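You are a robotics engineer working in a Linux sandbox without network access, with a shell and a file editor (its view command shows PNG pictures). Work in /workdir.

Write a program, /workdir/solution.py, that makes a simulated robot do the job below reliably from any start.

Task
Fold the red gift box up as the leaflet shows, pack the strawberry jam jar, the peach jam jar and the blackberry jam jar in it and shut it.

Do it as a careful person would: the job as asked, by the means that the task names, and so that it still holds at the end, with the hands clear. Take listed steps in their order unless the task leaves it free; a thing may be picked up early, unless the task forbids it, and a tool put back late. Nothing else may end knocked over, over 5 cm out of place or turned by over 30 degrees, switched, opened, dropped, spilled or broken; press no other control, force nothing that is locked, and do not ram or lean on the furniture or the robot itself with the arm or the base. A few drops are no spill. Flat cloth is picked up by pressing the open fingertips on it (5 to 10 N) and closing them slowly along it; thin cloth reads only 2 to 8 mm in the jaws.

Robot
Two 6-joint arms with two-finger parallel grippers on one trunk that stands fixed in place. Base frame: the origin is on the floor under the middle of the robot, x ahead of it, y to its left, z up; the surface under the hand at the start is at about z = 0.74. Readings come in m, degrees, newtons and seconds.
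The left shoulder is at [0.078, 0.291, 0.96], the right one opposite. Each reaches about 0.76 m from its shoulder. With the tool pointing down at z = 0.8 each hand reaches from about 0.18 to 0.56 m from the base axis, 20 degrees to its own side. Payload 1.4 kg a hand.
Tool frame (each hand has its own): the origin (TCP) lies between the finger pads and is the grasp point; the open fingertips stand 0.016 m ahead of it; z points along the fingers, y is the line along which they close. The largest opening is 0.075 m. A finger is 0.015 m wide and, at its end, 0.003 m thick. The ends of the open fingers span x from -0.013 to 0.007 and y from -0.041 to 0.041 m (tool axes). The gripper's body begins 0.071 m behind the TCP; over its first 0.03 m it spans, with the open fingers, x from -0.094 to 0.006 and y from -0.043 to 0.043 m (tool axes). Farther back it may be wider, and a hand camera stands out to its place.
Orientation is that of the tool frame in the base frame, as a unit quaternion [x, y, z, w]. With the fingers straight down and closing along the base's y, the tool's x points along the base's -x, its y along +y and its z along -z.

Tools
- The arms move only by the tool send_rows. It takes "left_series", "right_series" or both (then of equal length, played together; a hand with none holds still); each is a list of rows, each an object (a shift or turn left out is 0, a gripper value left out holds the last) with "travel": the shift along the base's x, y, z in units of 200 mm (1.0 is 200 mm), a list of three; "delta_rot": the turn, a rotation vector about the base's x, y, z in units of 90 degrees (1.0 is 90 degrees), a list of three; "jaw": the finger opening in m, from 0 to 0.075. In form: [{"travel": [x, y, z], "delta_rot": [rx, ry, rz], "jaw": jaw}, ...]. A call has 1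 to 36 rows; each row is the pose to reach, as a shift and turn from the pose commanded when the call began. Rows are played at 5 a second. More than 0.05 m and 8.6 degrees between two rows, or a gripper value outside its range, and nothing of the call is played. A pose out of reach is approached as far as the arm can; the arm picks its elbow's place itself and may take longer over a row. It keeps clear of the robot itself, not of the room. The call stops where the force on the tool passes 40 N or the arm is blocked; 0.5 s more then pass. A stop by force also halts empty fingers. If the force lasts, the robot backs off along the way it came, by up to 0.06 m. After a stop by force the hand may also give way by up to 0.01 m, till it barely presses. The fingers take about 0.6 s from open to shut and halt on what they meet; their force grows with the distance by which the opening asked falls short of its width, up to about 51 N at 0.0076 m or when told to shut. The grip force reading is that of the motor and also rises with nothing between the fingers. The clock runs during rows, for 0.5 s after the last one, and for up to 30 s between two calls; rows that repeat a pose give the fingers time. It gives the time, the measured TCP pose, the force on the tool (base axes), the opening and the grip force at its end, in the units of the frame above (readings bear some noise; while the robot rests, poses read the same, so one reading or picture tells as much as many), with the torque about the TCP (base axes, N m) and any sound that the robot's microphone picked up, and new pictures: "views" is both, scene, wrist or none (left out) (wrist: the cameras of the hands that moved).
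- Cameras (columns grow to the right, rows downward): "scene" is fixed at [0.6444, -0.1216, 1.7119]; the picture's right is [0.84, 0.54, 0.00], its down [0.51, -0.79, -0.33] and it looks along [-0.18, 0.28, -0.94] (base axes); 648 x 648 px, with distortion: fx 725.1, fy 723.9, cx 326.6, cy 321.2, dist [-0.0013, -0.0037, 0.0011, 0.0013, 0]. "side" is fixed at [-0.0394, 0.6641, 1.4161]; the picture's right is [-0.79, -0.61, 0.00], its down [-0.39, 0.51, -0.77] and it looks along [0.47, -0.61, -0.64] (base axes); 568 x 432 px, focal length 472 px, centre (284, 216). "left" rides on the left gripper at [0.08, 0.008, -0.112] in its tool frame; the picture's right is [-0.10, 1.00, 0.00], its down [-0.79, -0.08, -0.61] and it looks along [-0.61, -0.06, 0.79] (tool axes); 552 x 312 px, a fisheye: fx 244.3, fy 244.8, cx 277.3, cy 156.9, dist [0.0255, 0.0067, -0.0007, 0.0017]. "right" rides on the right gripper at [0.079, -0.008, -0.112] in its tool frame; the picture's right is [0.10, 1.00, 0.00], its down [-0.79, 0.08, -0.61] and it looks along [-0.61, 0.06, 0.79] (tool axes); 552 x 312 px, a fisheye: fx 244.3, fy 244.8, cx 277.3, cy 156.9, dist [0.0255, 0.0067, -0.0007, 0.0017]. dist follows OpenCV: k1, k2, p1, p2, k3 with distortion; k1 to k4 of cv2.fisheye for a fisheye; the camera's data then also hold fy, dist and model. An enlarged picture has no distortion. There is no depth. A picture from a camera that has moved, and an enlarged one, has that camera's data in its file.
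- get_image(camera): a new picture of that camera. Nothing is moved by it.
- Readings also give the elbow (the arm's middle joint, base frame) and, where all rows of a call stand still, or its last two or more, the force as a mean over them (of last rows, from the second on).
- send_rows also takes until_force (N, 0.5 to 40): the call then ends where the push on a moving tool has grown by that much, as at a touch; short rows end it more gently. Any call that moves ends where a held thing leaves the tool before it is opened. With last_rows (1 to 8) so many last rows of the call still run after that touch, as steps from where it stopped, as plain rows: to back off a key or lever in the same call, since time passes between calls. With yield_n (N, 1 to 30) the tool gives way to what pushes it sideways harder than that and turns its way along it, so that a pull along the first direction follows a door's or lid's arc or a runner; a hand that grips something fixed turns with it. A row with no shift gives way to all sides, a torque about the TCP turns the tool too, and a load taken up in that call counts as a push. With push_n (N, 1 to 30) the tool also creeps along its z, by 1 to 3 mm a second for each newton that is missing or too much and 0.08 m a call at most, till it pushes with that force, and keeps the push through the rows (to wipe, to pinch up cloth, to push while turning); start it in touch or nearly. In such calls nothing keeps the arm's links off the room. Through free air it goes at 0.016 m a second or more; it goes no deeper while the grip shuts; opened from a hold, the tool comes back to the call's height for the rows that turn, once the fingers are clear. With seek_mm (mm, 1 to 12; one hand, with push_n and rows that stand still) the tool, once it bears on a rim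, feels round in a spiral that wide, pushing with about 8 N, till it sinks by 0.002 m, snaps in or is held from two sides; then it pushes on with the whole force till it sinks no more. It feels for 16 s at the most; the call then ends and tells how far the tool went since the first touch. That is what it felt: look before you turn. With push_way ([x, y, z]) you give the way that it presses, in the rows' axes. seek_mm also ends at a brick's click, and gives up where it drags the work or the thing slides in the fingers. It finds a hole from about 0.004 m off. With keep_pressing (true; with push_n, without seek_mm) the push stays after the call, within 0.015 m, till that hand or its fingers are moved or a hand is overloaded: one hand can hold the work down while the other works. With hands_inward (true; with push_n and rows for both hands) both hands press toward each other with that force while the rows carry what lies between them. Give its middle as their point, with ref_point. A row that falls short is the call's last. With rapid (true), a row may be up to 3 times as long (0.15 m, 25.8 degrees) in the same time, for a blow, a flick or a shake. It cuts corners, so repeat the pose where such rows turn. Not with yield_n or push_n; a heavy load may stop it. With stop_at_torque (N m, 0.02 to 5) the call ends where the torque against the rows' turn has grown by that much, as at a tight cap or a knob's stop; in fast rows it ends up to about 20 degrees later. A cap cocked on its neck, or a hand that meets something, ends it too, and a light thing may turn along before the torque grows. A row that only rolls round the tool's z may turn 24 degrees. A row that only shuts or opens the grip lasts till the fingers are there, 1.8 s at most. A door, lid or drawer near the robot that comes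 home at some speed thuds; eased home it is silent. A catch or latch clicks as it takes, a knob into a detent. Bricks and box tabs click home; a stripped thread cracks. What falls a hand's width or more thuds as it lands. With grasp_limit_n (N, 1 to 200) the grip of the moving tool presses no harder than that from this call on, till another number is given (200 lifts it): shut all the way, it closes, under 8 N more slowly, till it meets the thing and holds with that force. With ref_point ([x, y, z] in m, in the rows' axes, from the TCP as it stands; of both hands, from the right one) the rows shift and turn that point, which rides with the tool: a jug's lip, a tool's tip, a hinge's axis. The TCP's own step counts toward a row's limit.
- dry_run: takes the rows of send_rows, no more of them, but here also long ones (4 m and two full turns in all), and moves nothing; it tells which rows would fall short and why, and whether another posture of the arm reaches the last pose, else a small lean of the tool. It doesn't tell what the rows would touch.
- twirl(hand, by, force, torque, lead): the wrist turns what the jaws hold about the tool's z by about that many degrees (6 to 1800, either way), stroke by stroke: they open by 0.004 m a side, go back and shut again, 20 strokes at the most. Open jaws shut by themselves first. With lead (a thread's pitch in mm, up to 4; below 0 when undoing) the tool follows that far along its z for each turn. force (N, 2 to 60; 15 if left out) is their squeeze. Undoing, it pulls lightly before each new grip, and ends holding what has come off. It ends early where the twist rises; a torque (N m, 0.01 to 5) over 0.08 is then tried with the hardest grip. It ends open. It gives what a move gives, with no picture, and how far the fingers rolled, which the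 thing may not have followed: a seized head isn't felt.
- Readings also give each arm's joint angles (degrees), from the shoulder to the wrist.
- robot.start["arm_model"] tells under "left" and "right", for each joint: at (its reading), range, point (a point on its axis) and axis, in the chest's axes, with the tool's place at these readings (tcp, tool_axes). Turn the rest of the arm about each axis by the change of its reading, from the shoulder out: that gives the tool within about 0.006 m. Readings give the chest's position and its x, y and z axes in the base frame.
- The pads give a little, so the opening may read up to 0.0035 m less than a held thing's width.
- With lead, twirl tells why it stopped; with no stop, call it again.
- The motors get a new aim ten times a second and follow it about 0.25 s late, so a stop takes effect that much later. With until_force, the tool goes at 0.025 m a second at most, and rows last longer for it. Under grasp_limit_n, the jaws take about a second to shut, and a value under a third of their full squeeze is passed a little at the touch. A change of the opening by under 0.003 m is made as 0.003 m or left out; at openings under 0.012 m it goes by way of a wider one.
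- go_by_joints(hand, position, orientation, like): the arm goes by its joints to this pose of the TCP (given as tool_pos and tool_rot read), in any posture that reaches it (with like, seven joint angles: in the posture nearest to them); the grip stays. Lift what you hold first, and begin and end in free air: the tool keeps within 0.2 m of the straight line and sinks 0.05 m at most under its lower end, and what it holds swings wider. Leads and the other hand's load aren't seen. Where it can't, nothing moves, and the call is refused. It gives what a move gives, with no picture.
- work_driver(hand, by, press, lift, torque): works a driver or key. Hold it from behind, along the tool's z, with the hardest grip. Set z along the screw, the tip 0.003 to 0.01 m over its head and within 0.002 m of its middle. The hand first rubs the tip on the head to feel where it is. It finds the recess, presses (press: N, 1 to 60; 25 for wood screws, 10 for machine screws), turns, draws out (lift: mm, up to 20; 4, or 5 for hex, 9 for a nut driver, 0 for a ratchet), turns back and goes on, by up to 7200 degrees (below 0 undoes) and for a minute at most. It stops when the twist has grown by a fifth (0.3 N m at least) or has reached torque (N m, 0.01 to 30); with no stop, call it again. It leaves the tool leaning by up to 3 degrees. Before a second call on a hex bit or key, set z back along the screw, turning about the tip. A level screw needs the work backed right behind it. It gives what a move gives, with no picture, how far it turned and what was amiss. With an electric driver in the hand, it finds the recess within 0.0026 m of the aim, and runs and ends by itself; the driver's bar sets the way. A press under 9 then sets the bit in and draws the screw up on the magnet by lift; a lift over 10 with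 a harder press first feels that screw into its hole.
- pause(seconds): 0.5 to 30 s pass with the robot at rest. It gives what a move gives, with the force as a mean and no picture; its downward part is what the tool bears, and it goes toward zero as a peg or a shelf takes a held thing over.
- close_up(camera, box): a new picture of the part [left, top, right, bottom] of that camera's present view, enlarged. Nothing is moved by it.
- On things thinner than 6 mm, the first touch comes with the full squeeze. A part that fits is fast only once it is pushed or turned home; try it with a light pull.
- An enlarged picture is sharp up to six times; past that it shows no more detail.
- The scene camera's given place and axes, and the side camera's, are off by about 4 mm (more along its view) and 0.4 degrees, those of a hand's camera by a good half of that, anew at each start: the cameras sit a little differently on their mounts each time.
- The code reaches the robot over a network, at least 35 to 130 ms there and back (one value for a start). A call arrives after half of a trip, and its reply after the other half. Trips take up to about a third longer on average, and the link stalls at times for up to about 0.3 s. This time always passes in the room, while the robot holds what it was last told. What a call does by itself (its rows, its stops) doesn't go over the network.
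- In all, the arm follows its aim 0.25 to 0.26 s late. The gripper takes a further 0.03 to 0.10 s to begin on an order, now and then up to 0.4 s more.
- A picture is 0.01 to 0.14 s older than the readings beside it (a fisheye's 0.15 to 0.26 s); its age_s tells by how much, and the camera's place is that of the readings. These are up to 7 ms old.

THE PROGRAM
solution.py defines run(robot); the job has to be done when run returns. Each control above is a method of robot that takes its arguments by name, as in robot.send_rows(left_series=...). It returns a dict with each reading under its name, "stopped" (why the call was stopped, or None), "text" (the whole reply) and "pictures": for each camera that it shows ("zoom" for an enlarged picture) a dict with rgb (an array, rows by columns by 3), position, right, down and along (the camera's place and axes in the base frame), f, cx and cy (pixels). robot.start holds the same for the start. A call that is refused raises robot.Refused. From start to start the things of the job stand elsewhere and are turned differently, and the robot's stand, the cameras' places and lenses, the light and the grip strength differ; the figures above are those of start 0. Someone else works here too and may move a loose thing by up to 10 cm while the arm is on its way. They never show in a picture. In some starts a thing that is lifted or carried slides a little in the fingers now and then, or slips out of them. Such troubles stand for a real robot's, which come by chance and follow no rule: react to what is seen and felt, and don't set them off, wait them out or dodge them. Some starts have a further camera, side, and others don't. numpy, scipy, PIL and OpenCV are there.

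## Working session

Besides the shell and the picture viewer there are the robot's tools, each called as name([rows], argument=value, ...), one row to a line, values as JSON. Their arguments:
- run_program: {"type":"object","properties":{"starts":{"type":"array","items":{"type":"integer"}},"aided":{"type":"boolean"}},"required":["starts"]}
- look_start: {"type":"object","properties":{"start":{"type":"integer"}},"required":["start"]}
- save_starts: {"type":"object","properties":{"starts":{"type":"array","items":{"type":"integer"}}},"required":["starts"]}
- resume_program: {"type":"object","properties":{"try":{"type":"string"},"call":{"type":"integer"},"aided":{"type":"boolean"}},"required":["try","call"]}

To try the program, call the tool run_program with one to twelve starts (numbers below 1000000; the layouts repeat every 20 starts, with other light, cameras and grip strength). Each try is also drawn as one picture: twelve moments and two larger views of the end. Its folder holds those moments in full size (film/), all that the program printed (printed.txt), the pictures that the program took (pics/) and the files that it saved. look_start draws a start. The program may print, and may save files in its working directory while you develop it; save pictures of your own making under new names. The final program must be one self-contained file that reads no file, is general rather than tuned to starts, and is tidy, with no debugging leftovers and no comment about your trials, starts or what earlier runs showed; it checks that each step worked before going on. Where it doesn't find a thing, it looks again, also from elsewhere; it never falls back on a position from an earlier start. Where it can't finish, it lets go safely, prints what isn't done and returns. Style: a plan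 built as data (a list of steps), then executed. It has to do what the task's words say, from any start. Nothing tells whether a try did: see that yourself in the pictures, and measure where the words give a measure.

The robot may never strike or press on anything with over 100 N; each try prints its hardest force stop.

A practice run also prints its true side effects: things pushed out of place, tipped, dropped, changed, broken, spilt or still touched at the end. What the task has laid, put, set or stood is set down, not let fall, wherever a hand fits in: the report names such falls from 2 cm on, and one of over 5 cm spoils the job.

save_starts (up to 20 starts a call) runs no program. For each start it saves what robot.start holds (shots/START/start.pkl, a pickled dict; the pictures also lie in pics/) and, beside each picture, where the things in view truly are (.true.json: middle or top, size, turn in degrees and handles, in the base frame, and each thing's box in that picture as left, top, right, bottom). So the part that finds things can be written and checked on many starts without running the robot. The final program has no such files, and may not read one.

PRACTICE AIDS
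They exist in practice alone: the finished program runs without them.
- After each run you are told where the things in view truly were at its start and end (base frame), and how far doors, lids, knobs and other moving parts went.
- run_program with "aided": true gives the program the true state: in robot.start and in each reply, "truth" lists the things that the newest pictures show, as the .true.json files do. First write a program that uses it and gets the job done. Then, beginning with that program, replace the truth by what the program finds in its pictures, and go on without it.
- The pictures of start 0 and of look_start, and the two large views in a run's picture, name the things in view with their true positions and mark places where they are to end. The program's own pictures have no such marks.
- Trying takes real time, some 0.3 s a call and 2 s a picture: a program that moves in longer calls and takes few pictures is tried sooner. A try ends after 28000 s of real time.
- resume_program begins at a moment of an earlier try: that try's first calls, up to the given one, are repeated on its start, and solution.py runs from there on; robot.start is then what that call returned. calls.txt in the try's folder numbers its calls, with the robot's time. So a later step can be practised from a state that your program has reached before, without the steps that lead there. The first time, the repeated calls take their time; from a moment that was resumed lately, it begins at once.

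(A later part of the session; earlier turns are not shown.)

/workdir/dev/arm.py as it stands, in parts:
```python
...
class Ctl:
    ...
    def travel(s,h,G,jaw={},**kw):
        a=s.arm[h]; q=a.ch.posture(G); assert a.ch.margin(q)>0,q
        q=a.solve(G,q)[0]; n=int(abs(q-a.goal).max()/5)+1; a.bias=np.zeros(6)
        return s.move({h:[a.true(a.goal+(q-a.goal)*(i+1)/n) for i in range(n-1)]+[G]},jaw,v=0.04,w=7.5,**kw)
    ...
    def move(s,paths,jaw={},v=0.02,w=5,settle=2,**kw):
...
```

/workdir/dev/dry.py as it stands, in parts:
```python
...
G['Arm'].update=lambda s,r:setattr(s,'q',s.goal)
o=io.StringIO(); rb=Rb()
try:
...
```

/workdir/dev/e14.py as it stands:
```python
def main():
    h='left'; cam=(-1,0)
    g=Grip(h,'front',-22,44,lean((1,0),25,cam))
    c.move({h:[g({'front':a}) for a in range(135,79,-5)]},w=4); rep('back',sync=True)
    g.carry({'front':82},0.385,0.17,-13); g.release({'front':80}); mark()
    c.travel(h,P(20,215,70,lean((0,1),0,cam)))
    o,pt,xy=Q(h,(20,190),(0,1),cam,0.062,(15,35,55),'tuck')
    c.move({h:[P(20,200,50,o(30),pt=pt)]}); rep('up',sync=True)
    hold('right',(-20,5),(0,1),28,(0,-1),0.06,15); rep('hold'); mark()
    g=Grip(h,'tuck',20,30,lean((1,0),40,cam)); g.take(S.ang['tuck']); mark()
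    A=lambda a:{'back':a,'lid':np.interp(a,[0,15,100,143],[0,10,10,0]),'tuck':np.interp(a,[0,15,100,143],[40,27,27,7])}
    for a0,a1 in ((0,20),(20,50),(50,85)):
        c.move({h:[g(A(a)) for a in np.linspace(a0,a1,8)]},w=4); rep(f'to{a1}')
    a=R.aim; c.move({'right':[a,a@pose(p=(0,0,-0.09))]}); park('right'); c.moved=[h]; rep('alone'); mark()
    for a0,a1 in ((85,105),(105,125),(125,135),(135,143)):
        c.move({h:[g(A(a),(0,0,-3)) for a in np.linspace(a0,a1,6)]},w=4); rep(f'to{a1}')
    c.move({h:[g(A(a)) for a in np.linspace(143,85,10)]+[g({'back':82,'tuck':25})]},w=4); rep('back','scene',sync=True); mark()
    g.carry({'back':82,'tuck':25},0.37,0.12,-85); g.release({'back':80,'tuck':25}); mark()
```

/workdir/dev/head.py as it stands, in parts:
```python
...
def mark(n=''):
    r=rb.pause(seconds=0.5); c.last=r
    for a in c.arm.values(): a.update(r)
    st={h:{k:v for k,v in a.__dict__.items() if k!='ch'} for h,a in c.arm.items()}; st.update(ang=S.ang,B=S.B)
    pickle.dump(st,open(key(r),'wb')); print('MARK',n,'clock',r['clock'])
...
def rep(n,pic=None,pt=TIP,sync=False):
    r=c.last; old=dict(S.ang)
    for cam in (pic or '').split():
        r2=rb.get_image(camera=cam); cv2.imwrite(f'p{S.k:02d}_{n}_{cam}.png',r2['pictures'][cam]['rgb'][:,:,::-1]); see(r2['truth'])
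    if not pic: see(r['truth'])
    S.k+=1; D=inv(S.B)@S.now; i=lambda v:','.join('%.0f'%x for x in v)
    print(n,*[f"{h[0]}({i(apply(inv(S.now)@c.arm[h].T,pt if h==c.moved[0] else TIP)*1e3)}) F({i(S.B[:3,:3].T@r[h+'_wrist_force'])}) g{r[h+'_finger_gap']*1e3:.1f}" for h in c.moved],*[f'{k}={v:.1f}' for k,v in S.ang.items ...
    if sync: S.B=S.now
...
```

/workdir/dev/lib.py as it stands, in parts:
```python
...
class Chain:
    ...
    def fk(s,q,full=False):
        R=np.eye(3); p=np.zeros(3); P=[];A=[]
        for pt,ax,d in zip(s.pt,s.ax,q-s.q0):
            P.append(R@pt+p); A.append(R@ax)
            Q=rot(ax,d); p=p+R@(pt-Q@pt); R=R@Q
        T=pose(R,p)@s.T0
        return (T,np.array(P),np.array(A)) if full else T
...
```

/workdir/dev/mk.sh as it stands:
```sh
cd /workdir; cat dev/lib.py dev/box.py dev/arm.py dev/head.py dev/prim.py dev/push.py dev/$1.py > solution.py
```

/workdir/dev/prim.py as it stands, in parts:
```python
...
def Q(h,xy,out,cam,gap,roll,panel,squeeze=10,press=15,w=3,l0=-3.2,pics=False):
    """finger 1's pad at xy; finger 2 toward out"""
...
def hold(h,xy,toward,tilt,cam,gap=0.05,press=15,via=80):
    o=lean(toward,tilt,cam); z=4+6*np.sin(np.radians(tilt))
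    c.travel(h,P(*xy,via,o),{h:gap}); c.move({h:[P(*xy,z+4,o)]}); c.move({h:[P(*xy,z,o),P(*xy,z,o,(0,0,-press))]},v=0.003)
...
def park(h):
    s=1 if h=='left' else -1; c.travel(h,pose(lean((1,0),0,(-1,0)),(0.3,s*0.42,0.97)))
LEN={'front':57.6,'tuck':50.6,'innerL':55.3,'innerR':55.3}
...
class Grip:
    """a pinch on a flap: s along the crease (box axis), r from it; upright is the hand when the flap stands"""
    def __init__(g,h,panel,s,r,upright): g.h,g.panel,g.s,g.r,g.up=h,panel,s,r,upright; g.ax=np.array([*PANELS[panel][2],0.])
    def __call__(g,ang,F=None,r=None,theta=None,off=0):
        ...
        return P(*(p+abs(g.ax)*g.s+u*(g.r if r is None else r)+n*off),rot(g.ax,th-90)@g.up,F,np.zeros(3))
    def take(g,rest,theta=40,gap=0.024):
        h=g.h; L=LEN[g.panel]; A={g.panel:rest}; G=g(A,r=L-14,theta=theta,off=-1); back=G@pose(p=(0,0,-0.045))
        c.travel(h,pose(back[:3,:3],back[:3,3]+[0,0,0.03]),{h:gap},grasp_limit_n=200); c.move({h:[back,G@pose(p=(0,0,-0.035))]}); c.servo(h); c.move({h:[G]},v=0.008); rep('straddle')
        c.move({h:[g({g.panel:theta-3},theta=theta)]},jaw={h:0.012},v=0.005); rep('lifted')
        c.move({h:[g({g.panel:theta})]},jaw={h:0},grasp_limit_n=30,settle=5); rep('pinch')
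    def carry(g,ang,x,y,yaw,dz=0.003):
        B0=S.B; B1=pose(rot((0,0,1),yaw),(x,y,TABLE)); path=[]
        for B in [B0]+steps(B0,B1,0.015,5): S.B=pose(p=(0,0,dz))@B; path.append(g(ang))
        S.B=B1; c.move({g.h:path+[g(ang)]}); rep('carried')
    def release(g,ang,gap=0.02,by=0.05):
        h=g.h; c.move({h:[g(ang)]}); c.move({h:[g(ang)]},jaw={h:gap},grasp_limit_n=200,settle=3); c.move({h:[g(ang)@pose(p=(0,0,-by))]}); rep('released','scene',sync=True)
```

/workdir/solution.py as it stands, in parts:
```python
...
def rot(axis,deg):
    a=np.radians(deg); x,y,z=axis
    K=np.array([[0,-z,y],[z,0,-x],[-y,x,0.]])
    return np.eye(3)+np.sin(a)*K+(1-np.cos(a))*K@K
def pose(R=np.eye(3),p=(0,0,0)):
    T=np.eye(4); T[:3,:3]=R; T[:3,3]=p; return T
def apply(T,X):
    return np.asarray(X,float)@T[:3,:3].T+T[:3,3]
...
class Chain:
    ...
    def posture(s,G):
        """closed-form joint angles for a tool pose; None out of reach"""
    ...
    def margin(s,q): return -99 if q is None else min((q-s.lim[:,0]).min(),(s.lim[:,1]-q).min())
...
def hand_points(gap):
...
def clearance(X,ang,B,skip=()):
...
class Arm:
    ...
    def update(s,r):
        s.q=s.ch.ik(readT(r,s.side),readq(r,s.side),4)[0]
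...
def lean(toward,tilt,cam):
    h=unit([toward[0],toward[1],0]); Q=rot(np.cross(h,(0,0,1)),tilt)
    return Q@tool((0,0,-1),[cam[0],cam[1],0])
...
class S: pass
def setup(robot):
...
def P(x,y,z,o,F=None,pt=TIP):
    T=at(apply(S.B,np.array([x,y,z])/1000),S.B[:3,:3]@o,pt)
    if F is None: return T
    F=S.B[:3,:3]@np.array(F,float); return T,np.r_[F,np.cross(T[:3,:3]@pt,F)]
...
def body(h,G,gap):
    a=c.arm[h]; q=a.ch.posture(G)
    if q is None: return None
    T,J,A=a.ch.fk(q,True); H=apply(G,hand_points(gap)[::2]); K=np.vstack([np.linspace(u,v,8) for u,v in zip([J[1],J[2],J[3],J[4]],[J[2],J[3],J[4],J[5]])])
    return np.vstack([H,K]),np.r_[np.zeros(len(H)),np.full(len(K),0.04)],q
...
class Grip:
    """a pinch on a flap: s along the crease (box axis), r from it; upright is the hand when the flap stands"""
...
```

resume_program(try="037_start10", call=57, aided=true)

```text
start 10: the program ran to its end; ended at 217 s after 40 calls; force stops 1, the hardest at 48 N; side effects: gift is still touched; gift flap is still touched; picture: runs/038_start10/film.png
truly, at the start (base frame, m): red gift box middle [0.349, 0.135, 0.741], turned -94.0 degrees; strawberry jam jar middle [0.284, -0.252, 0.761], turned -77.0 degrees; red gift box inside top [0.353, 0.135, 0.743], turned -94.0 degrees; peach jam jar middle [0.357, -0.235, 0.761], turned -77.0 degrees; blackberry jam jar middle [0.43, -0.218, 0.761], turned -77.0 degrees; tasting jar tray middle [0.357, -0.235, 0.746], turned -77.0 degrees; red gift box front wall middle [0.274, 0.14, 0.741], turned to 0.0 degrees (shut 90.0, open 0.0); red gift box right front ear middle [0.268, 0.033, 0.741], turned to -0.0 degrees (shut 90.0, open 0.0); red gift box right outer wall middle [0.341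, 0.015, 0.741], turned to -0.0 degrees (shut 90.0, open 0.0); red gift box right inner wall middle [0.336, -0.049, 0.741], turned to -0.0 degrees (shut 90.0, open 0.0); red gift box back wall middle [0.425, 0.13, 0.741], turned to -0.0 degrees (shut 90.0, open 0.0); red gift box right wall top middle [0.338, -0.017, 0.741], turned to -0.0 degrees (shut 90.0, open 0.0); red gift box right back ear middle [0.415, 0.022, 0.741], turned to 0.0 degrees (shut 90.0, open 0.0); red gift box left front ear middle [0.283, 0.247, 0.741], turned to -0.0 degrees (shut 90.0, open 0.0); red gift box left outer wall middle [0.358, 0.255, 0.741], turned to -0.0 degrees (shut 90.0, open 0.0); red gift box left back ear middle [0.43, 0.237, 0.741], turned to 0.0 degrees (shut 90.0, open 0.0)
truly, at the end (base frame, m): red gift box middle [0.406, 0.19, 0.746], turned -11.0 degrees; strawberry jam jar middle [0.284, -0.252, 0.761], turned -77.0 degrees; red gift box inside top [0.406, 0.193, 0.748], turned -11.0 degrees; peach jam jar middle [0.357, -0.235, 0.761], turned -77.0 degrees; blackberry jam jar middle [0.43, -0.218, 0.761], turned -77.0 degrees; red gift box tuck flap middle [0.426, 0.293, 0.907], turned to 40.8 degrees (shut 90.0, open 0.0); red gift box front wall middle [0.394, 0.131, 0.767], turned to 68.9 degrees (shut 90.0, open 0.0); red gift box back wall middle [0.417, 0.25, 0.776], turned to 52.3 degrees (shut 90.0, open 0.0); red gift box lid middle [0.424, 0.283, 0.842], turned to 7.8 degrees (shut 90.0, open 0.0); red gift box left outer wall middle [0.288, 0.213, 0.747], turned to 1.1 degrees (shut 90.0, open 0.0); red gift box left front ear middle [0.289, 0.152, 0.766], turned to -2.4 degrees (shut 90.0, open 0.0); red gift box left back ear middle [0.312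, 0.27, 0.775], turned to 0.1 degrees (shut 90.0, open 0.0); red gift box right lid wing middle [0.522, 0.263, 0.841], turned to 0.3 degrees (shut 90.0, open 0.0); red gift box left wall top middle [0.256, 0.219, 0.747], turned to -0.0 degrees (shut 90.0, open 0.0); red gift box right front ear middle [0.5, 0.111, 0.766], turned to -2.4 degrees (shut 90.0, open 0.0); red gift box left lid wing middle [0.325, 0.302, 0.841], turned to 0.2 degrees (shut 90.0, open 0.0)
truly, parts that move: red gift box front wall turns from 90 (shut) to 0 (open) degrees: 0 at the start, -0.1 to 143.8 on the way, 68.9 at the end; red gift box right front ear turns from 90 (shut) to 0 (open) degrees: -0 at the start, -14.8 to -0 on the way, -2.4 at the end; red gift box right outer wall turns from 90 (shut) to 0 (open) degrees: -0 at the start, -0 to 0.1 on the way, 0 at the end; red gift box right inner wall turns from 90 (shut) to 0 (open) degrees: -0 at the start, -0 to -0 on the way, 0 at the end; red gift box back wall turns from 90 (shut) to 0 (open) degrees: -0 at the start, -0.1 to 52.3 on the way, 52.3 at the end; red gift box right wall top turns from 90 (shut) to 0 (open) degrees: -0 at the start, -0 to -0 on the way, -0 at the end; red gift box right back ear turns from 90 (shut) to 0 (open) degrees: 0 at the start, -0.1 to 0.1 on the way, 0.1 at the end; red gift box left front ear turns from 90 (shut) to 0 (open) degrees: -0 at the start, -14.8 to -0 on the way, -2.4 at the end
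back l(-22,-49,46) F(-7,-0,14) g2.6 front=84.2 ear_fL=-2.5 ear_fR=-2.5 box 19,-20,-2,1,0 
carried l(-24,-60,44) F(-1,3,13) g2.6 front=75.6 box 14,26,1,2,0 
released l(-50,-78,76) F(-0,1,-3) g19.8 front=68.9 box 12,22,1,2,0 
MARK  clock 143.3
press l(22,192,4) F(0,-2,16) g62.0 box 0,0,0,2,0 
squeeze l(21,196,4) F(1,0,17) g48.5 box 1,4,0,2,0 
roll15 S6.0 l(21,195,4) F(4,2,14) g48.2 tuck=16.8 box 1,4,0,2,0 
roll35 S10.7 l(21,194,5) F(-1,1,16) g47.9 tuck=36.8 box 1,4,0,2,0 
roll55 S9.2 l(20,193,5) F(-1,0,16) g47.5 tuck=56.6 box 1,4,0,2,0 
open l(18,197,11) F(6,-1,-2) g74.6 tuck=24.8 box 1,4,0,2,0 
up l(21,233,72) F(-1,-1,-2) g74.6 box 0,0,0,2,0 
hold r(-24,0,2) F(0,4,16) g60.1 box -0,1,0,1,0 
MARK  clock 189.4
straddle l(26,221,13) F(-2,4,3) g23.8 box -0,1,0,1,0 
lifted l(30,218,14) F(1,8,-3) g11.9 tuck=27.7 box 0,0,0,1,0 
pinch l(31,215,19) F(1,7,-0) g2.3 tuck=39.9 box 0,0,0,1,0 
MARK  clock 207.4
to20 l(31,196,80) F(1,4,-2) g2.3 back=14.9 lid=10.9 tuck=32.2 box 0,0,0,1,0 
to50 l(31,137,144) F(1,5,1) g2.3 back=43.6 lid=12.2 box 0,0,0,1,0 
ODD stopped in row 12 (right hand): the force on the tool passed its limit at 48 N (the readings are from after the stop) (forearm on the other arm); the commanded pose is now the measured one []
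ABORT
```

```bash
cd /workdir; ls runs/038_start10/film | tail -3; grep -n pause runs/038_start10/calls.txt; python3 - <<'EOF'
import cv2,glob
f=sorted(glob.glob('/workdir/runs/038_start10/film/*'))
print(f[-3:])
EOF
```

```text
09_172s.png
10_194s.png
11_217s.png
32:32 73.2 s pause
47:47 104.1 s pause
52:52 115.4 s pause
57:57 129.1 s pause
64:64 143.3 s pause
83:83 189.4 s pause
94:94 207.4 s pause
['/workdir/runs/038_start10/film/09_172s.png', '/workdir/runs/038_start10/film/10_194s.png', '/workdir/runs/038_start10/film/11_217s.png']
```

View /workdir/runs/038_start10/film.png

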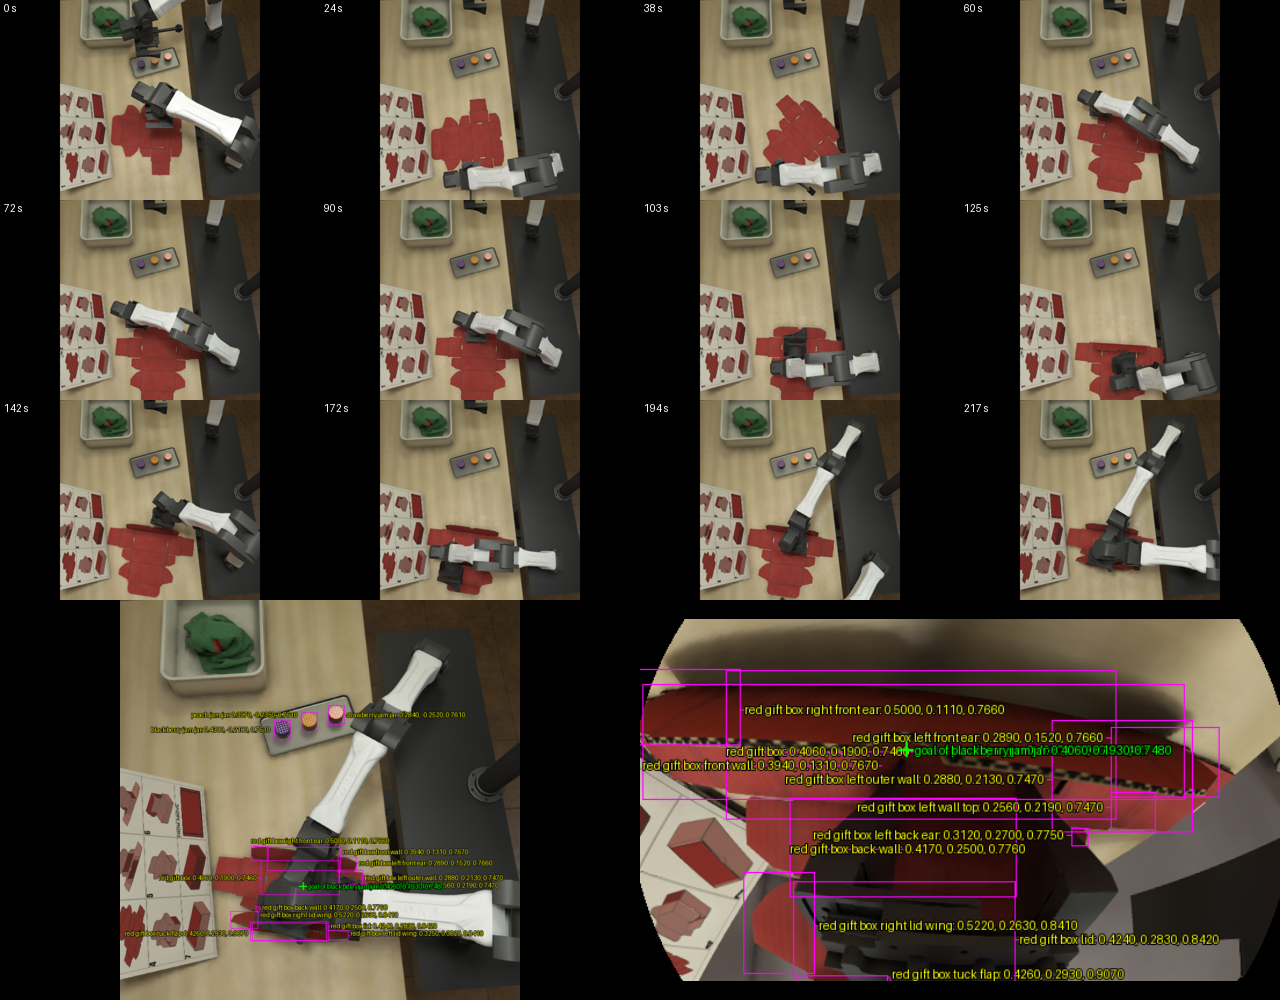

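```bash
cd /workdir; cat > /tmp/off.py <<'EOF'
import os; os.chdir('/tmp')
G={}; exec(open('/workdir/solution.py').read(),G); globals().update(G)
st=pickle.load(open('/workdir/shots/10/start.pkl','rb')); st['truth']=[dict(name='red gift box',centre=[0.349,0.135,0.741],yaw=-94,tilt=0)]
class Rb: start=st
setup(Rb()); globals().update(G)
def gap2(GL,GR,gl=0.003,gr=0.06):
    a=body('left',GL,gl); b=body('right',GR,gr)
    if a is None or b is None: return -99
    return round(1e3*(cdist(a[0],b[0])-a[1][:,None]-b[1]).min())
def mg(h,T): ch=c.arm[h].ch; return round(ch.margin(ch.posture(T)))
def cl(T,gap,ang,skip=()): return {k:round(v*1e3) for k,v in clearance(apply(T,hand_points(gap)),ang,S.B,skip).items() if v<0.008}
EOF
cat > /tmp/f4.py <<'EOF'
exec(open('/tmp/off.py').read())
A=lambda a:{'back':a,'lid':np.interp(a,[0,15,100,143],[0,10,10,0]),'tuck':np.interp(a,[0,15,100,143],[40,27,27,7])}
S.B=pose(rot((0,0,1),-12),(0.40,0.19,.74)); g=Grip('left','tuck',20,30,lean((1,0),40,(-1,0))); H=P(-20,5,6,lean((0,1),28,(0,-1)))
print([gap2(g(A(a)),H) for a in (40,50,55,60,65,70,80)])
for x,y in ((0.385,0.17),(0.42,0.15)):
  S.B=pose(rot((0,0,1),-13),(x,y,.74))
  for s in (0,-40):
    g=Grip('left','tuck',s,30,lean((1,0),40,(-1,0))); print('left',[mg('left',g(A(a))) for a in (0,50,100,143)])
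    for hx,hy,tw,t,cam in ((70,10,(0,1),35,(0,-1)),(70,10,(-1,1),35,(0,-1)),(70,10,(-1,1),40,(-1,-1)),(70,10,(-.5,1),40,(-1,0)),(70,10,(0,1),40,(-1,0)),(50,10,(0,1),42,(0,-1)),(70,15,(0,1),40,(1,0))):
        H=P(hx,hy,8,lean(tw,t,cam)); print(x,s,hx,tw,t,cam,mg('right',H),[gap2(g(A(a)),H,gr=0.02) for a in (50,65,80)],cl(H,0.02,{'front':80,'back':80,'lid':10},('base','table','outerR')))
EOF
python3 /tmp/f4.py
```

```text
[93, 59, 41, 23, 4, -14, -34]
left [28, 43, 33, 21]
0.385 0 70 (0, 1) 35 (0, -1) 47 [84, 57, 5] {'table': 5, 'lid': 6, 'wingR': 6}
0.385 0 70 (-1, 1) 35 (0, -1) -99 [-99, -99, -99] {'table': 0, 'lid': 0, 'tuck': 7, 'wingR': -1}
0.385 0 70 (-1, 1) 40 (-1, -1) -99 [-99, -99, -99] {'table': 0, 'ear_fR': -1}
0.385 0 70 (-0.5, 1) 40 (-1, 0) -99 [-99, -99, -99] {'table': -1, 'front': 0, 'ear_fR': -1}
0.385 0 70 (0, 1) 40 (-1, 0) 50 [150, 124, 78] {'table': 0, 'front': -1, 'ear_fR': -1}
0.385 0 50 (0, 1) 42 (0, -1) 57 [93, 64, 17] {'table': 4}
0.385 0 70 (0, 1) 40 (1, 0) 5 [135, 91, 41] {'table': 0, 'front': -1}
left [28, 35, 31, 21]
0.385 -40 70 (0, 1) 35 (0, -1) 47 [101, 76, 35] {'table': 5, 'lid': 6, 'wingR': 6}
0.385 -40 70 (-1, 1) 35 (0, -1) -99 [-99, -99, -99] {'table': 0, 'lid': 0, 'tuck': 7, 'wingR': -1}
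0.385 -40 70 (-1, 1) 40 (-1, -1) -99 [-99, -99, -99] {'table': 0, 'ear_fR': -1}
0.385 -40 70 (-0.5, 1) 40 (-1, 0) -99 [-99, -99, -99] {'table': -1, 'front': 0, 'ear_fR': -1}
0.385 -40 70 (0, 1) 40 (-1, 0) 50 [168, 139, 100] {'table': 0, 'front': -1, 'ear_fR': -1}
0.385 -40 50 (0, 1) 42 (0, -1) 57 [101, 74, 38] {'table': 4}
0.385 -40 70 (0, 1) 40 (1, 0) 5 [136, 106, 54] {'table': 0, 'front': -1}
left [28, 50, 33, 21]
0.42 0 70 (0, 1) 35 (0, -1) 36 [84, 57, 4] {'table': 5, 'lid': 6, 'wingR': 6}
0.42 0 70 (-1, 1) 35 (0, -1) -99 [-99, -99, -99] {'table': 0, 'lid': 0, 'tuck': 7, 'wingR': -1}
0.42 0 70 (-1, 1) 40 (-1, -1) -99 [-99, -99, -99] {'table': 0, 'ear_fR': -1}
0.42 0 70 (-0.5, 1) 40 (-1, 0) -99 [-99, -99, -99] {'table': -1, 'front': 0, 'ear_fR': -1}
0.42 0 70 (0, 1) 40 (-1, 0) 45 [150, 124, 75] {'table': 0, 'front': -1, 'ear_fR': -1}
0.42 0 50 (0, 1) 42 (0, -1) 54 [93, 64, 17] {'table': 4}
0.42 0 70 (0, 1) 40 (1, 0) 1 [135, 93, 42] {'table': 0, 'front': -1}
left [28, 42, 32, 21]
0.42 -40 70 (0, 1) 35 (0, -1) 36 [101, 76, 33] {'table': 5, 'lid': 6, 'wingR': 6}
0.42 -40 70 (-1, 1) 35 (0, -1) -99 [-99, -99, -99] {'table': 0, 'lid': 0, 'tuck': 7, 'wingR': -1}
0.42 -40 70 (-1, 1) 40 (-1, -1) -99 [-99, -99, -99] {'table': 0, 'ear_fR': -1}
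0.42 -40 70 (-0.5, 1) 40 (-1, 0) -99 [-99, -99, -99] {'table': -1, 'front': 0, 'ear_fR': -1}
0.42 -40 70 (0, 1) 40 (-1, 0) 45 [168, 139, 100] {'table': 0, 'front': -1, 'ear_fR': -1}
0.42 -40 50 (0, 1) 42 (0, -1) 54 [101, 74, 36] {'table': 4}
0.42 -40 70 (0, 1) 40 (1, 0) 1 [136, 108, 54] {'table': 0, 'front': -1}
```

```bash
cd /workdir; python3 - <<'EOF'
s=open('dev/prim.py').read()
s=s.replace("def take(g,rest,theta=40,gap=0.024):","def take(g,rest,theta=40,gap=0.02):").replace("G=g(A,r=L-14,theta=theta,off=-1)","G=g(A,theta=theta,off=1.3)")
s=s.replace("def __init__(g,h,panel,s,r,upright): g.h,g.panel,g.s,g.r,g.up=h,panel,s,r,upright;","def __init__(g,h,panel,s,upright): g.h,g.panel,g.s,g.r,g.up=h,panel,s,LEN[panel]-7,upright;")
open('dev/prim.py','w').write(s)
open('dev/e14.py','w').write('''def main():
    h='left'; cam=(-1,0)
    g=Grip(h,'front',-35,lean((1,0),25,cam)); c.move({h:[P(-25,-60,70,lean((0,-1),30,cam))]}); g.take(S.ang['front'])
    for a0,a1 in ((40,70),(70,100),(100,125),(125,146)):
        c.move({h:[g({'front':a},(0,0,-4)) for a in np.linspace(a0,a1,7)]},w=4); rep(f'to{a1}')
    c.move({h:[g({'front':a}) for a in range(135,79,-5)]},w=4); rep('back')
    g.carry({'front':82},0.385,0.17,-13); g.release({'front':82}); mark()
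    c.travel(h,P(-30,215,70,lean((0,1),0,cam)))
    o,pt,xy=Q(h,(-30,190),(0,1),cam,0.062,(15,35,55),'tuck')
    c.move({h:[P(-30,200,50,o(30),pt=pt)]}); rep('up',sync=True)
    hold('right',(50,12),(0,1),40,(0,-1),0.04,12); rep('hold'); mark()
    g=Grip(h,'tuck',-40,lean((1,0),40,cam)); g.take(S.ang['tuck'])
    A=lambda a:{'back':a,'lid':np.interp(a,[0,15,100,143],[0,11,11,0]),'tuck':np.interp(a,[0,15,100,143],[40,30,30,10])}
    for a0,a1 in ((0,20),(20,50),(50,72)):
        c.move({h:[g(A(a)) for a in np.linspace(a0,a1,8)]},w=4); rep(f'to{a1}')
    mark(); a=R.aim; c.move({'right':[a,pose(a[:3,:3],a[:3,3]+[0,0,0.03]+S.B[:3,1]*-0.005),pose(a[:3,:3],a[:3,3]+[0,0,0.075]+S.B[:3,1]*-0.04),pose(a[:3,:3],a[:3,3]+[0,0,0.09]+S.B[:3,1]*-0.13)]}); park('right'); c.moved=[h]; rep('alone')
    for a0,a1 in ((72,90),(90,105),(105,125),(125,135),(135,143),(143,150)):
        c.move({h:[g(A(a),(0,0,-3)) for a in np.linspace(a0,a1,6)]},w=4); rep(f'to{a1}')
    c.move({h:[g(A(a)) for a in np.linspace(143,85,10)]+[g({'back':82,'tuck':25})]},w=4); rep('back','scene'); mark()
    g.carry({'back':82,'tuck':25},0.37,0.12,-85); g.release({'back':82,'tuck':25}); mark()
''')
EOF
sh dev/mk.sh e14; python3 dev/dry.py 104.1
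```

```text
dry ok, calls 49
```

resume_program(try="037_start10", call=47, aided=true)

```text
start 10: the program ran to its end; ended at 112 s after 3 calls; force stops 0; side effects: none; picture: runs/039_start10/film.png
truly, at the start (base frame, m): red gift box middle [0.349, 0.135, 0.741], turned -94.0 degrees; strawberry jam jar middle [0.284, -0.252, 0.761], turned -77.0 degrees; red gift box inside top [0.353, 0.135, 0.743], turned -94.0 degrees; peach jam jar middle [0.357, -0.235, 0.761], turned -77.0 degrees; blackberry jam jar middle [0.43, -0.218, 0.761], turned -77.0 degrees; tasting jar tray middle [0.357, -0.235, 0.746], turned -77.0 degrees; red gift box front wall middle [0.274, 0.14, 0.741], turned to 0.0 degrees (shut 90.0, open 0.0); red gift box right front ear middle [0.268, 0.033, 0.741], turned to -0.0 degrees (shut 90.0, open 0.0); red gift box right outer wall middle [0.341, 0.015, 0.741], turned to -0.0 degrees (shut 90.0, open 0.0); red gift box right inner wall middle [0.336, -0.049, 0.741], turned to -0.0 degrees (shut 90.0, open 0.0); red gift box back wall middle [0.425, 0.13, 0.741], turned to -0.0 degrees (shut 90.0, open 0.0); red gift box right wall top middle [0.338, -0.017, 0.741], turned to -0.0 degrees (shut 90.0, open 0.0); red gift box right back ear middle [0.415, 0.022, 0.741], turned to 0.0 degrees (shut 90.0, open 0.0); red gift box left front ear middle [0.283, 0.247, 0.741], turned to -0.0 degrees (shut 90.0, open 0.0); red gift box left outer wall middle [0.358, 0.255, 0.741], turned to -0.0 degrees (shut 90.0, open 0.0); red gift box left back ear middle [0.43, 0.237, 0.741], turned to 0.0 degrees (shut 90.0, open 0.0)
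truly, at the end (base frame, m): red gift box middle [0.363, 0.222, 0.742], turned -6.0 degrees; strawberry jam jar middle [0.284, -0.252, 0.761], turned -77.0 degrees; red gift box inside top [0.364, 0.226, 0.743], turned -6.0 degrees; peach jam jar middle [0.357, -0.235, 0.761], turned -77.0 degrees; blackberry jam jar middle [0.43, -0.218, 0.761], turned -77.0 degrees; red gift box left front ear middle [0.249, 0.163, 0.753], turned to 0.0 degrees (shut 90.0, open 0.0); red gift box front wall middle [0.356, 0.15, 0.754], turned to 24.8 degrees (shut 90.0, open 0.0); red gift box left outer wall middle [0.244, 0.235, 0.742], turned to 0.1 degrees (shut 90.0, open 0.0); red gift box left wall top middle [0.212, 0.239, 0.742], turned to -0.0 degrees (shut 90.0, open 0.0); red gift box right front ear middle [0.463, 0.14, 0.753], turned to 0.0 degrees (shut 90.0, open 0.0); red gift box left inner wall middle [0.181, 0.242, 0.742], turned to 0.0 degrees (shut 90.0, open 0.0); red gift box left back ear middle [0.265, 0.307, 0.742], turned to 0.0 degrees (shut 90.0, open 0.0); red gift box back wall middle [0.372, 0.297, 0.742], turned to -0.0 degrees (shut 90.0, open 0.0); red gift box right outer wall middle [0.483, 0.209, 0.742], turned to 0.0 degrees (shut 90.0, open 0.0); red gift box right wall top middle [0.515, 0.206, 0.742], turned to 0.0 degrees (shut 90.0, open 0.0); red gift box right back ear middle [0.478, 0.284, 0.742], turned to 0.1 degrees (shut 90.0, open 0.0)
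truly, parts that move: red gift box front wall turns from 90 (shut) to 0 (open) degrees: 0 at the start, -0.1 to 57 on the way, 24.8 at the end; red gift box right front ear turns from 90 (shut) to 0 (open) degrees: -0 at the start, -0 to -0 on the way, 0 at the end; red gift box right outer wall turns from 90 (shut) to 0 (open) degrees: -0 at the start, -0 to -0 on the way, 0 at the end; red gift box right inner wall turns from 90 (shut) to 0 (open) degrees: -0 at the start, -0 to -0 on the way, 0 at the end; red gift box back wall turns from 90 (shut) to 0 (open) degrees: -0 at the start, -0 to -0 on the way, -0 at the end; red gift box right wall top turns from 90 (shut) to 0 (open) degrees: -0 at the start, -0 to -0 on the way, 0 at the end; red gift box right back ear turns from 90 (shut) to 0 (open) degrees: 0 at the start, -0.1 to 0.1 on the way, 0.1 at the end; red gift box left front ear turns from 90 (shut) to 0 (open) degrees: -0 at the start, -0 to -0 on the way, 0 at the end
ODD None ["row 1 (row 1: the arm would meet the robot's body; short by 0.019 m and 0.0 degrees)"]
ABORT
```

```bash
cd /workdir; python3 - <<'EOF'
s=open('dev/dry.py').read()
s=s.replace("o=io.StringIO()","""HP=G['hand_points'](0.03)[::7]; play0=G['Ctl'].play
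def play(s,P,**kw):
    w={}
    for h,seq in P.items():
        a=s.arm[h]; oth=s.arm['left' if h=='right' else 'right']; O=G['body'](oth.side,oth.aim,oth.jaw)
        for x in seq[::2]:
            T,J,A=a.ch.fk(x[1],True); X=np.vstack([G['apply'](T,HP),J[3:]]); r=np.r_[np.zeros(len(HP)),[.04]*3]
            d={'mount':(np.hypot(np.maximum(X[:,0]-0.155,0),np.maximum(X[:,2]-0.91,0))-r).min()*1e3-15,'joint':a.ch.margin(x[1])-5}
            if len(P)==1 and O is not None:
                b=G['body'](h,T,a.jaw)
                if b is not None: d['arms']=(G['cdist'](b[0],O[0])-b[1][:,None]-O[1]).min()*1e3-20
            for k,v in d.items():
                if v<min(0,w.get(h+k,0)): w[h+k]=round(v)
    if w: print('check tight before report',G['S'].k,w)
    return play0(s,P,**kw)
G['Ctl'].play=play
o=io.StringIO()""")
open('dev/dry.py','w').write(s)
EOF
python3 dev/dry.py 104.1; sed -i "s/g=Grip(h,'front',-35,/g=Grip(h,'front',30,/" dev/e14.py;  sh dev/mk.sh e14; python3 dev/dry.py 104.1
```

```text
dry ok, calls 49
check tight before report 0 {'leftmount': -10}
check tight before report 0 {'leftmount': -11}
check tight before report 0 {'leftmount': -1}
check tight before report 29 {'leftmount': -3}
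check tight before report 30 {'leftmount': -7}
check tight before report 31 {'leftmount': -5}
dry ok, calls 49
check tight before report 29 {'leftmount': -3}
check tight before report 30 {'leftmount': -7}
check tight before report 31 {'leftmount': -5}
```

```bash
cd /workdir; sed -i 's/min()\*1e3-15,/min()*1e3-28,/' dev/dry.py; sed -i "s/g=Grip(h,'tuck',-40,/g=Grip(h,'tuck',0,/; s/P(-30,215/P(10,215/; s/(-30,190)/(10,190)/; s/P(-30,200/P(10,200/" dev/e14.py;  sh dev/mk.sh e14; python3 dev/dry.py 104.1
```

```text
dry ok, calls 49
check tight before report 24 {'rightarms': -10}
```

resume_program(try="037_start10", call=47, aided=true)

```text
start 10: the program ran to its end; ended at 218 s after 51 calls; force stops 0; side effects: gift is still touched; gift flap is still touched; picture: runs/040_start10/film.png
truly, at the start (base frame, m): red gift box middle [0.349, 0.135, 0.741], turned -94.0 degrees; strawberry jam jar middle [0.284, -0.252, 0.761], turned -77.0 degrees; red gift box inside top [0.353, 0.135, 0.743], turned -94.0 degrees; peach jam jar middle [0.357, -0.235, 0.761], turned -77.0 degrees; blackberry jam jar middle [0.43, -0.218, 0.761], turned -77.0 degrees; tasting jar tray middle [0.357, -0.235, 0.746], turned -77.0 degrees; red gift box front wall middle [0.274, 0.14, 0.741], turned to 0.0 degrees (shut 90.0, open 0.0); red gift box right front ear middle [0.268, 0.033, 0.741], turned to -0.0 degrees (shut 90.0, open 0.0); red gift box right outer wall middle [0.341, 0.015, 0.741], turned to -0.0 degrees (shut 90.0, open 0.0); red gift box right inner wall middle [0.336, -0.049, 0.741], turned to -0.0 degrees (shut 90.0, open 0.0); red gift box back wall middle [0.425, 0.13, 0.741], turned to -0.0 degrees (shut 90.0, open 0.0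); red gift box right wall top middle [0.338, -0.017, 0.741], turned to -0.0 degrees (shut 90.0, open 0.0); red gift box right back ear middle [0.415, 0.022, 0.741], turned to 0.0 degrees (shut 90.0, open 0.0); red gift box left front ear middle [0.283, 0.247, 0.741], turned to -0.0 degrees (shut 90.0, open 0.0); red gift box left outer wall middle [0.358, 0.255, 0.741], turned to -0.0 degrees (shut 90.0, open 0.0); red gift box left back ear middle [0.43, 0.237, 0.741], turned to 0.0 degrees (shut 90.0, open 0.0)
truly, at the end (base frame, m): red gift box middle [0.384, 0.179, 0.742], turned -13.0 degrees; strawberry jam jar middle [0.284, -0.252, 0.761], turned -77.0 degrees; red gift box inside top [0.385, 0.183, 0.744], turned -13.0 degrees; peach jam jar middle [0.357, -0.235, 0.761], turned -77.0 degrees; blackberry jam jar middle [0.43, -0.218, 0.761], turned -77.0 degrees; red gift box tuck flap middle [0.399, 0.244, 0.91], turned to 31.3 degrees (shut 90.0, open 0.0); red gift box front wall middle [0.372, 0.126, 0.769], turned to 75.6 degrees (shut 90.0, open 0.0); red gift box back wall middle [0.396, 0.233, 0.771], turned to 71.6 degrees (shut 90.0, open 0.0); red gift box right outer wall middle [0.501, 0.152, 0.742], turned to 0.6 degrees (shut 90.0, open 0.0); red gift box right front ear middle [0.477, 0.102, 0.768], turned to -1.1 degrees (shut 90.0, open 0.0); red gift box right back ear middle [0.501, 0.208, 0.769], turned to 0.7 degrees (shut 90.0, open 0.0); red gift box lid middle [0.4, 0.248, 0.843], turned to 9.1 degrees (shut 90.0, open 0.0); red gift box right wall top middle [0.533, 0.145, 0.743], turned to 0.0 degrees (shut 90.0, open 0.0); red gift box right lid wing middle [0.498, 0.225, 0.842], turned to 0.6 degrees (shut 90.0, open 0.0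); red gift box left lid wing middle [0.302, 0.27, 0.843], turned to 0.1 degrees (shut 90.0, open 0.0); red gift box right inner wall middle [0.563, 0.138, 0.743], turned to 0.0 degrees (shut 90.0, open 0.0)
truly, parts that move: red gift box front wall turns from 90 (shut) to 0 (open) degrees: 0 at the start, 0 to 141.8 on the way, 75.6 at the end; red gift box right front ear turns from 90 (shut) to 0 (open) degrees: -0 at the start, -8.5 to -0 on the way, -1.1 at the end; red gift box right outer wall turns from 90 (shut) to 0 (open) degrees: -0 at the start, -0 to 0.8 on the way, 0.6 at the end; red gift box right inner wall turns from 90 (shut) to 0 (open) degrees: -0 at the start, -0 to -0 on the way, 0 at the end; red gift box back wall turns from 90 (shut) to 0 (open) degrees: -0 at the start, -0 to 72.7 on the way, 71.6 at the end; red gift box right wall top turns from 90 (shut) to 0 (open) degrees: -0 at the start, -0 to -0 on the way, 0 at the end; red gift box right back ear turns from 90 (shut) to 0 (open) degrees: 0 at the start, 0 to 0.7 on the way, 0.7 at the end; red gift box left front ear turns from 90 (shut) to 0 (open) degrees: -0 at the start, -8.5 to -0 on the way, -1.2 at the end
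straddle l(37,-81,15) F(-0,-1,2) g19.5 box 0,-0,-0,2,0 
lifted l(37,-81,24) F(2,-4,-3) g11.6 box 0,5,-0,7,2 
pinch l(37,-76,27) F(2,-5,-2) g2.6 front=38.2 back=1.1 box 2,3,-0,3,1 
to70 l(38,-63,36) F(1,-4,2) g2.6 front=67.6 back=0.0 box -1,4,1,2,0 
to100 l(38,-43,39) F(2,-1,4) g2.6 front=98.2 box -1,5,-0,3,1 
to125 l(37,-27,33) F(-4,-0,7) g2.6 front=123.9 box 0,5,-0,1,0 
to146 l(37,-18,25) F(-4,-0,10) g3.3 front=141.8 ear_fL=-8.5 ear_fR=-8.5 outerR=0.0 box 2,4,-0,1,0 
back l(37,-54,39) F(-4,3,0) g2.6 front=79.6 ear_fL=-1.2 ear_fR=-1.2 box 1,1,-0,2,0 
carried l(39,-53,38) F(-2,1,3) g2.6 front=81.4 box -3,4,0,2,0 
released l(16,-61,81) F(3,-0,-1) g19.8 front=75.8 box -3,4,0,2,0 
MARK  clock 147.2
press l(9,191,4) F(-3,-4,17) g61.4 wingR=0.6 box 0,0,0,2,0 
squeeze l(10,196,3) F(-4,-2,17) g47.5 box 0,3,0,2,0 
roll15 S8.8 l(9,196,4) F(2,2,13) g47.5 tuck=17.3 box 0,3,0,2,0 
roll35 S8.9 l(9,195,5) F(-0,1,17) g47.2 tuck=37.0 box 0,3,0,2,0 
roll55 S8.1 l(9,194,5) F(-4,-0,16) g47.2 tuck=57.0 box 0,3,0,2,0 
open l(8,196,11) F(2,-0,-2) g74.9 tuck=25.0 box 0,3,0,2,0 
up l(11,233,71) F(-1,0,-2) g74.9 box 0,0,0,2,0 
hold r(45,11,3) F(2,2,14) g39.9 box 0,0,0,1,0 
MARK  clock 191.5
straddle l(10,225,12) F(-1,1,2) g19.8 box 0,0,0,1,0 
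lifted l(10,221,20) F(1,5,-3) g11.6 back=1.3 lid=1.0 box 0,0,0,1,0 
pinch l(10,217,23) F(1,5,-2) g2.3 back=0.2 tuck=37.7 box -0,1,0,1,0 
to20 l(11,192,93) F(5,5,-3) g2.3 back=20.1 lid=9.9 tuck=30.9 box -0,1,0,1,0 
to50 l(11,128,154) F(3,2,-1) g2.3 back=49.1 lid=11.0 tuck=30.4 box -0,1,0,2,0 
to72 l(11,63,174) F(-5,3,-4) g2.3 back=72.5 lid=10.0 box -0,1,0,2,0 
MARK  clock 216.7
ODD None ['row 5 (row 5: the arm would meet the other arm; short by 0.014 m and 1.0 degrees)']
ABORT
```

```bash
cd /workdir; grep -n pause runs/040_start10/calls.txt; sed -i 's/min()\*1e3-20$/min()*1e3-28/' dev/dry.py; python3 - <<'EOF'
s=open('dev/e14.py').read()
i=s.index("    A=lambda a:"); j=s.index("    for a0,a1 in ((0,20)"); k=s.index("    mark(); a=R.aim"); l=s.index("    for a0,a1 in ((72,90)")
open('dev/e15.py','w').write('''def main():
    h='left'; cam=(-1,0); g=Grip(h,'tuck',0,lean((1,0),40,cam))
'''+s[i:j]+'''    a=R.aim; c.move({'right':[a,a@pose(p=(0,0,-0.14))]}); park('right'); c.moved=[h]; rep('alone')
'''+s[l:])
EOF
sh dev/mk.sh e15; python3 dev/dry.py 216.7
```

```text
32:32 73.2 s pause
47:47 104.1 s pause
66:66 147.2 s pause
85:85 191.5 s pause
97:97 216.7 s pause
dry ok, calls 13
check tight before report 0 {'rightarms': -7}
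```

resume_program(try="040_start10", call=97, aided=true)

```text
start 10: the program ran to its end; ended at 255 s after 17 calls; force stops 0; side effects: none; picture: runs/041_start10/film.png
truly, at the start (base frame, m): red gift box middle [0.349, 0.135, 0.741], turned -94.0 degrees; strawberry jam jar middle [0.284, -0.252, 0.761], turned -77.0 degrees; red gift box inside top [0.353, 0.135, 0.743], turned -94.0 degrees; peach jam jar middle [0.357, -0.235, 0.761], turned -77.0 degrees; blackberry jam jar middle [0.43, -0.218, 0.761], turned -77.0 degrees; tasting jar tray middle [0.357, -0.235, 0.746], turned -77.0 degrees; red gift box front wall middle [0.274, 0.14, 0.741], turned to 0.0 degrees (shut 90.0, open 0.0); red gift box right front ear middle [0.268, 0.033, 0.741], turned to -0.0 degrees (shut 90.0, open 0.0); red gift box right outer wall middle [0.341, 0.015, 0.741], turned to -0.0 degrees (shut 90.0, open 0.0); red gift box right inner wall middle [0.336, -0.049, 0.741], turned to -0.0 degrees (shut 90.0, open 0.0); red gift box back wall middle [0.425, 0.13, 0.741], turned to -0.0 degrees (shut 90.0, open 0.0); red gift box right wall top middle [0.338, -0.017, 0.741], turned to -0.0 degrees (shut 90.0, open 0.0); red gift box right back ear middle [0.415, 0.022, 0.741], turned to 0.0 degrees (shut 90.0, open 0.0); red gift box left front ear middle [0.283, 0.247, 0.741], turned to -0.0 degrees (shut 90.0, open 0.0); red gift box left outer wall middle [0.358, 0.255, 0.741], turned to -0.0 degrees (shut 90.0, open 0.0); red gift box left back ear middle [0.43, 0.237, 0.741], turned to 0.0 degrees (shut 90.0, open 0.0)
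truly, at the end (base frame, m): red gift box middle [0.353, 0.118, 0.741], turned -86.0 degrees; strawberry jam jar middle [0.284, -0.252, 0.761], turned -77.0 degrees; red gift box inside top [0.357, 0.118, 0.743], turned -86.0 degrees; peach jam jar middle [0.357, -0.235, 0.761], turned -77.0 degrees; blackberry jam jar middle [0.43, -0.218, 0.761], turned -77.0 degrees; red gift box tuck flap middle [0.443, 0.124, 0.89], turned to 15.2 degrees (shut 90.0, open 0.0); red gift box lid middle [0.448, 0.124, 0.82], turned to 52.7 degrees (shut 90.0, open 0.0); red gift box left lid wing middle [0.441, 0.224, 0.82], turned to 0.1 degrees (shut 90.0, open 0.0); red gift box right lid wing middle [0.454, 0.024, 0.82], turned to 0.6 degrees (shut 90.0, open 0.0); red gift box back wall middle [0.423, 0.123, 0.759], turned to 35.8 degrees (shut 90.0, open 0.0); red gift box left back ear middle [0.414, 0.23, 0.758], turned to 0.1 degrees (shut 90.0, open 0.0); red gift box front wall middle [0.299, 0.114, 0.769], turned to 75.2 degrees (shut 90.0, open 0.0); red gift box left front ear middle [0.292, 0.221, 0.768], turned to -1.1 degrees (shut 90.0, open 0.0); red gift box left outer wall middle [0.345, 0.238, 0.742], turned to 0.0 degrees (shut 90.0, open 0.0); red gift box right back ear middle [0.429, 0.015, 0.758], turned to 0.7 degrees (shut 90.0, open 0.0); red gift box left wall top middle [0.343, 0.27, 0.742], turned to -0.0 degrees (shut 90.0, open 0.0)
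truly, parts that move: red gift box front wall turns from 90 (shut) to 0 (open) degrees: 0 at the start, 0 to 141.8 on the way, 75.2 at the end; red gift box right front ear turns from 90 (shut) to 0 (open) degrees: -0 at the start, -8.5 to -0 on the way, -1.1 at the end; red gift box right outer wall turns from 90 (shut) to 0 (open) degrees: -0 at the start, -0 to 1 on the way, 0.5 at the end; red gift box right inner wall turns from 90 (shut) to 0 (open) degrees: -0 at the start, -0 to -0 on the way, 0 at the end; red gift box back wall turns from 90 (shut) to 0 (open) degrees: -0 at the start, -0 to 72.7 on the way, 35.8 at the end; red gift box right wall top turns from 90 (shut) to 0 (open) degrees: -0 at the start, -0 to -0 on the way, 0 at the end; red gift box right back ear turns from 90 (shut) to 0 (open) degrees: 0 at the start, 0 to 0.7 on the way, 0.7 at the end; red gift box left front ear turns from 90 (shut) to 0 (open) degrees: -0 at the start, -8.5 to -0 on the way, -1.1 at the end
alone l(11,81,177) F(-2,1,-1) g2.3 back=61.1 lid=8.3 tuck=38.4 box 1,-17,0,6,5 
to90 l(12,77,164) F(-3,4,2) g2.3 back=63.4 lid=10.4 tuck=54.9 outerR=1.0 box -3,-72,-1,2,1 
to105 l(10,51,162) F(-2,5,4) g2.3 back=69.5 lid=13.2 tuck=60.6 box 2,-79,0,1,0 
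to125 l(10,15,147) F(0,4,4) g2.3 back=59.5 lid=51.1 tuck=41.8 box 1,-80,-1,1,0 
to135 l(11,-5,122) F(-1,5,4) g2.3 back=48.0 lid=86.1 tuck=18.7 box 1,-81,-1,1,0 
to143 l(11,-15,107) F(-0,4,4) g2.3 back=46.1 lid=98.8 tuck=9.9 box 0,-82,-1,1,0 
to150 l(10,-27,85) F(1,6,4) g2.3 lid=113.6 tuck=1.1 box 0,-82,0,1,0 
back l(12,74,176) F(4,-2,0) g2.3 back=35.9 lid=47.6 tuck=15.0 box -3,-17,-1,10,9 
MARK  clock 245.0
carried l(12,71,178) F(-1,1,2) g2.3 back=35.3 box 0,-11,-0,10,10 
released l(-21,65,214) F(2,0,-2) g20.5 back=35.8 lid=52.7 box 1,-17,-1,1,0 
MARK  clock 255.4
```

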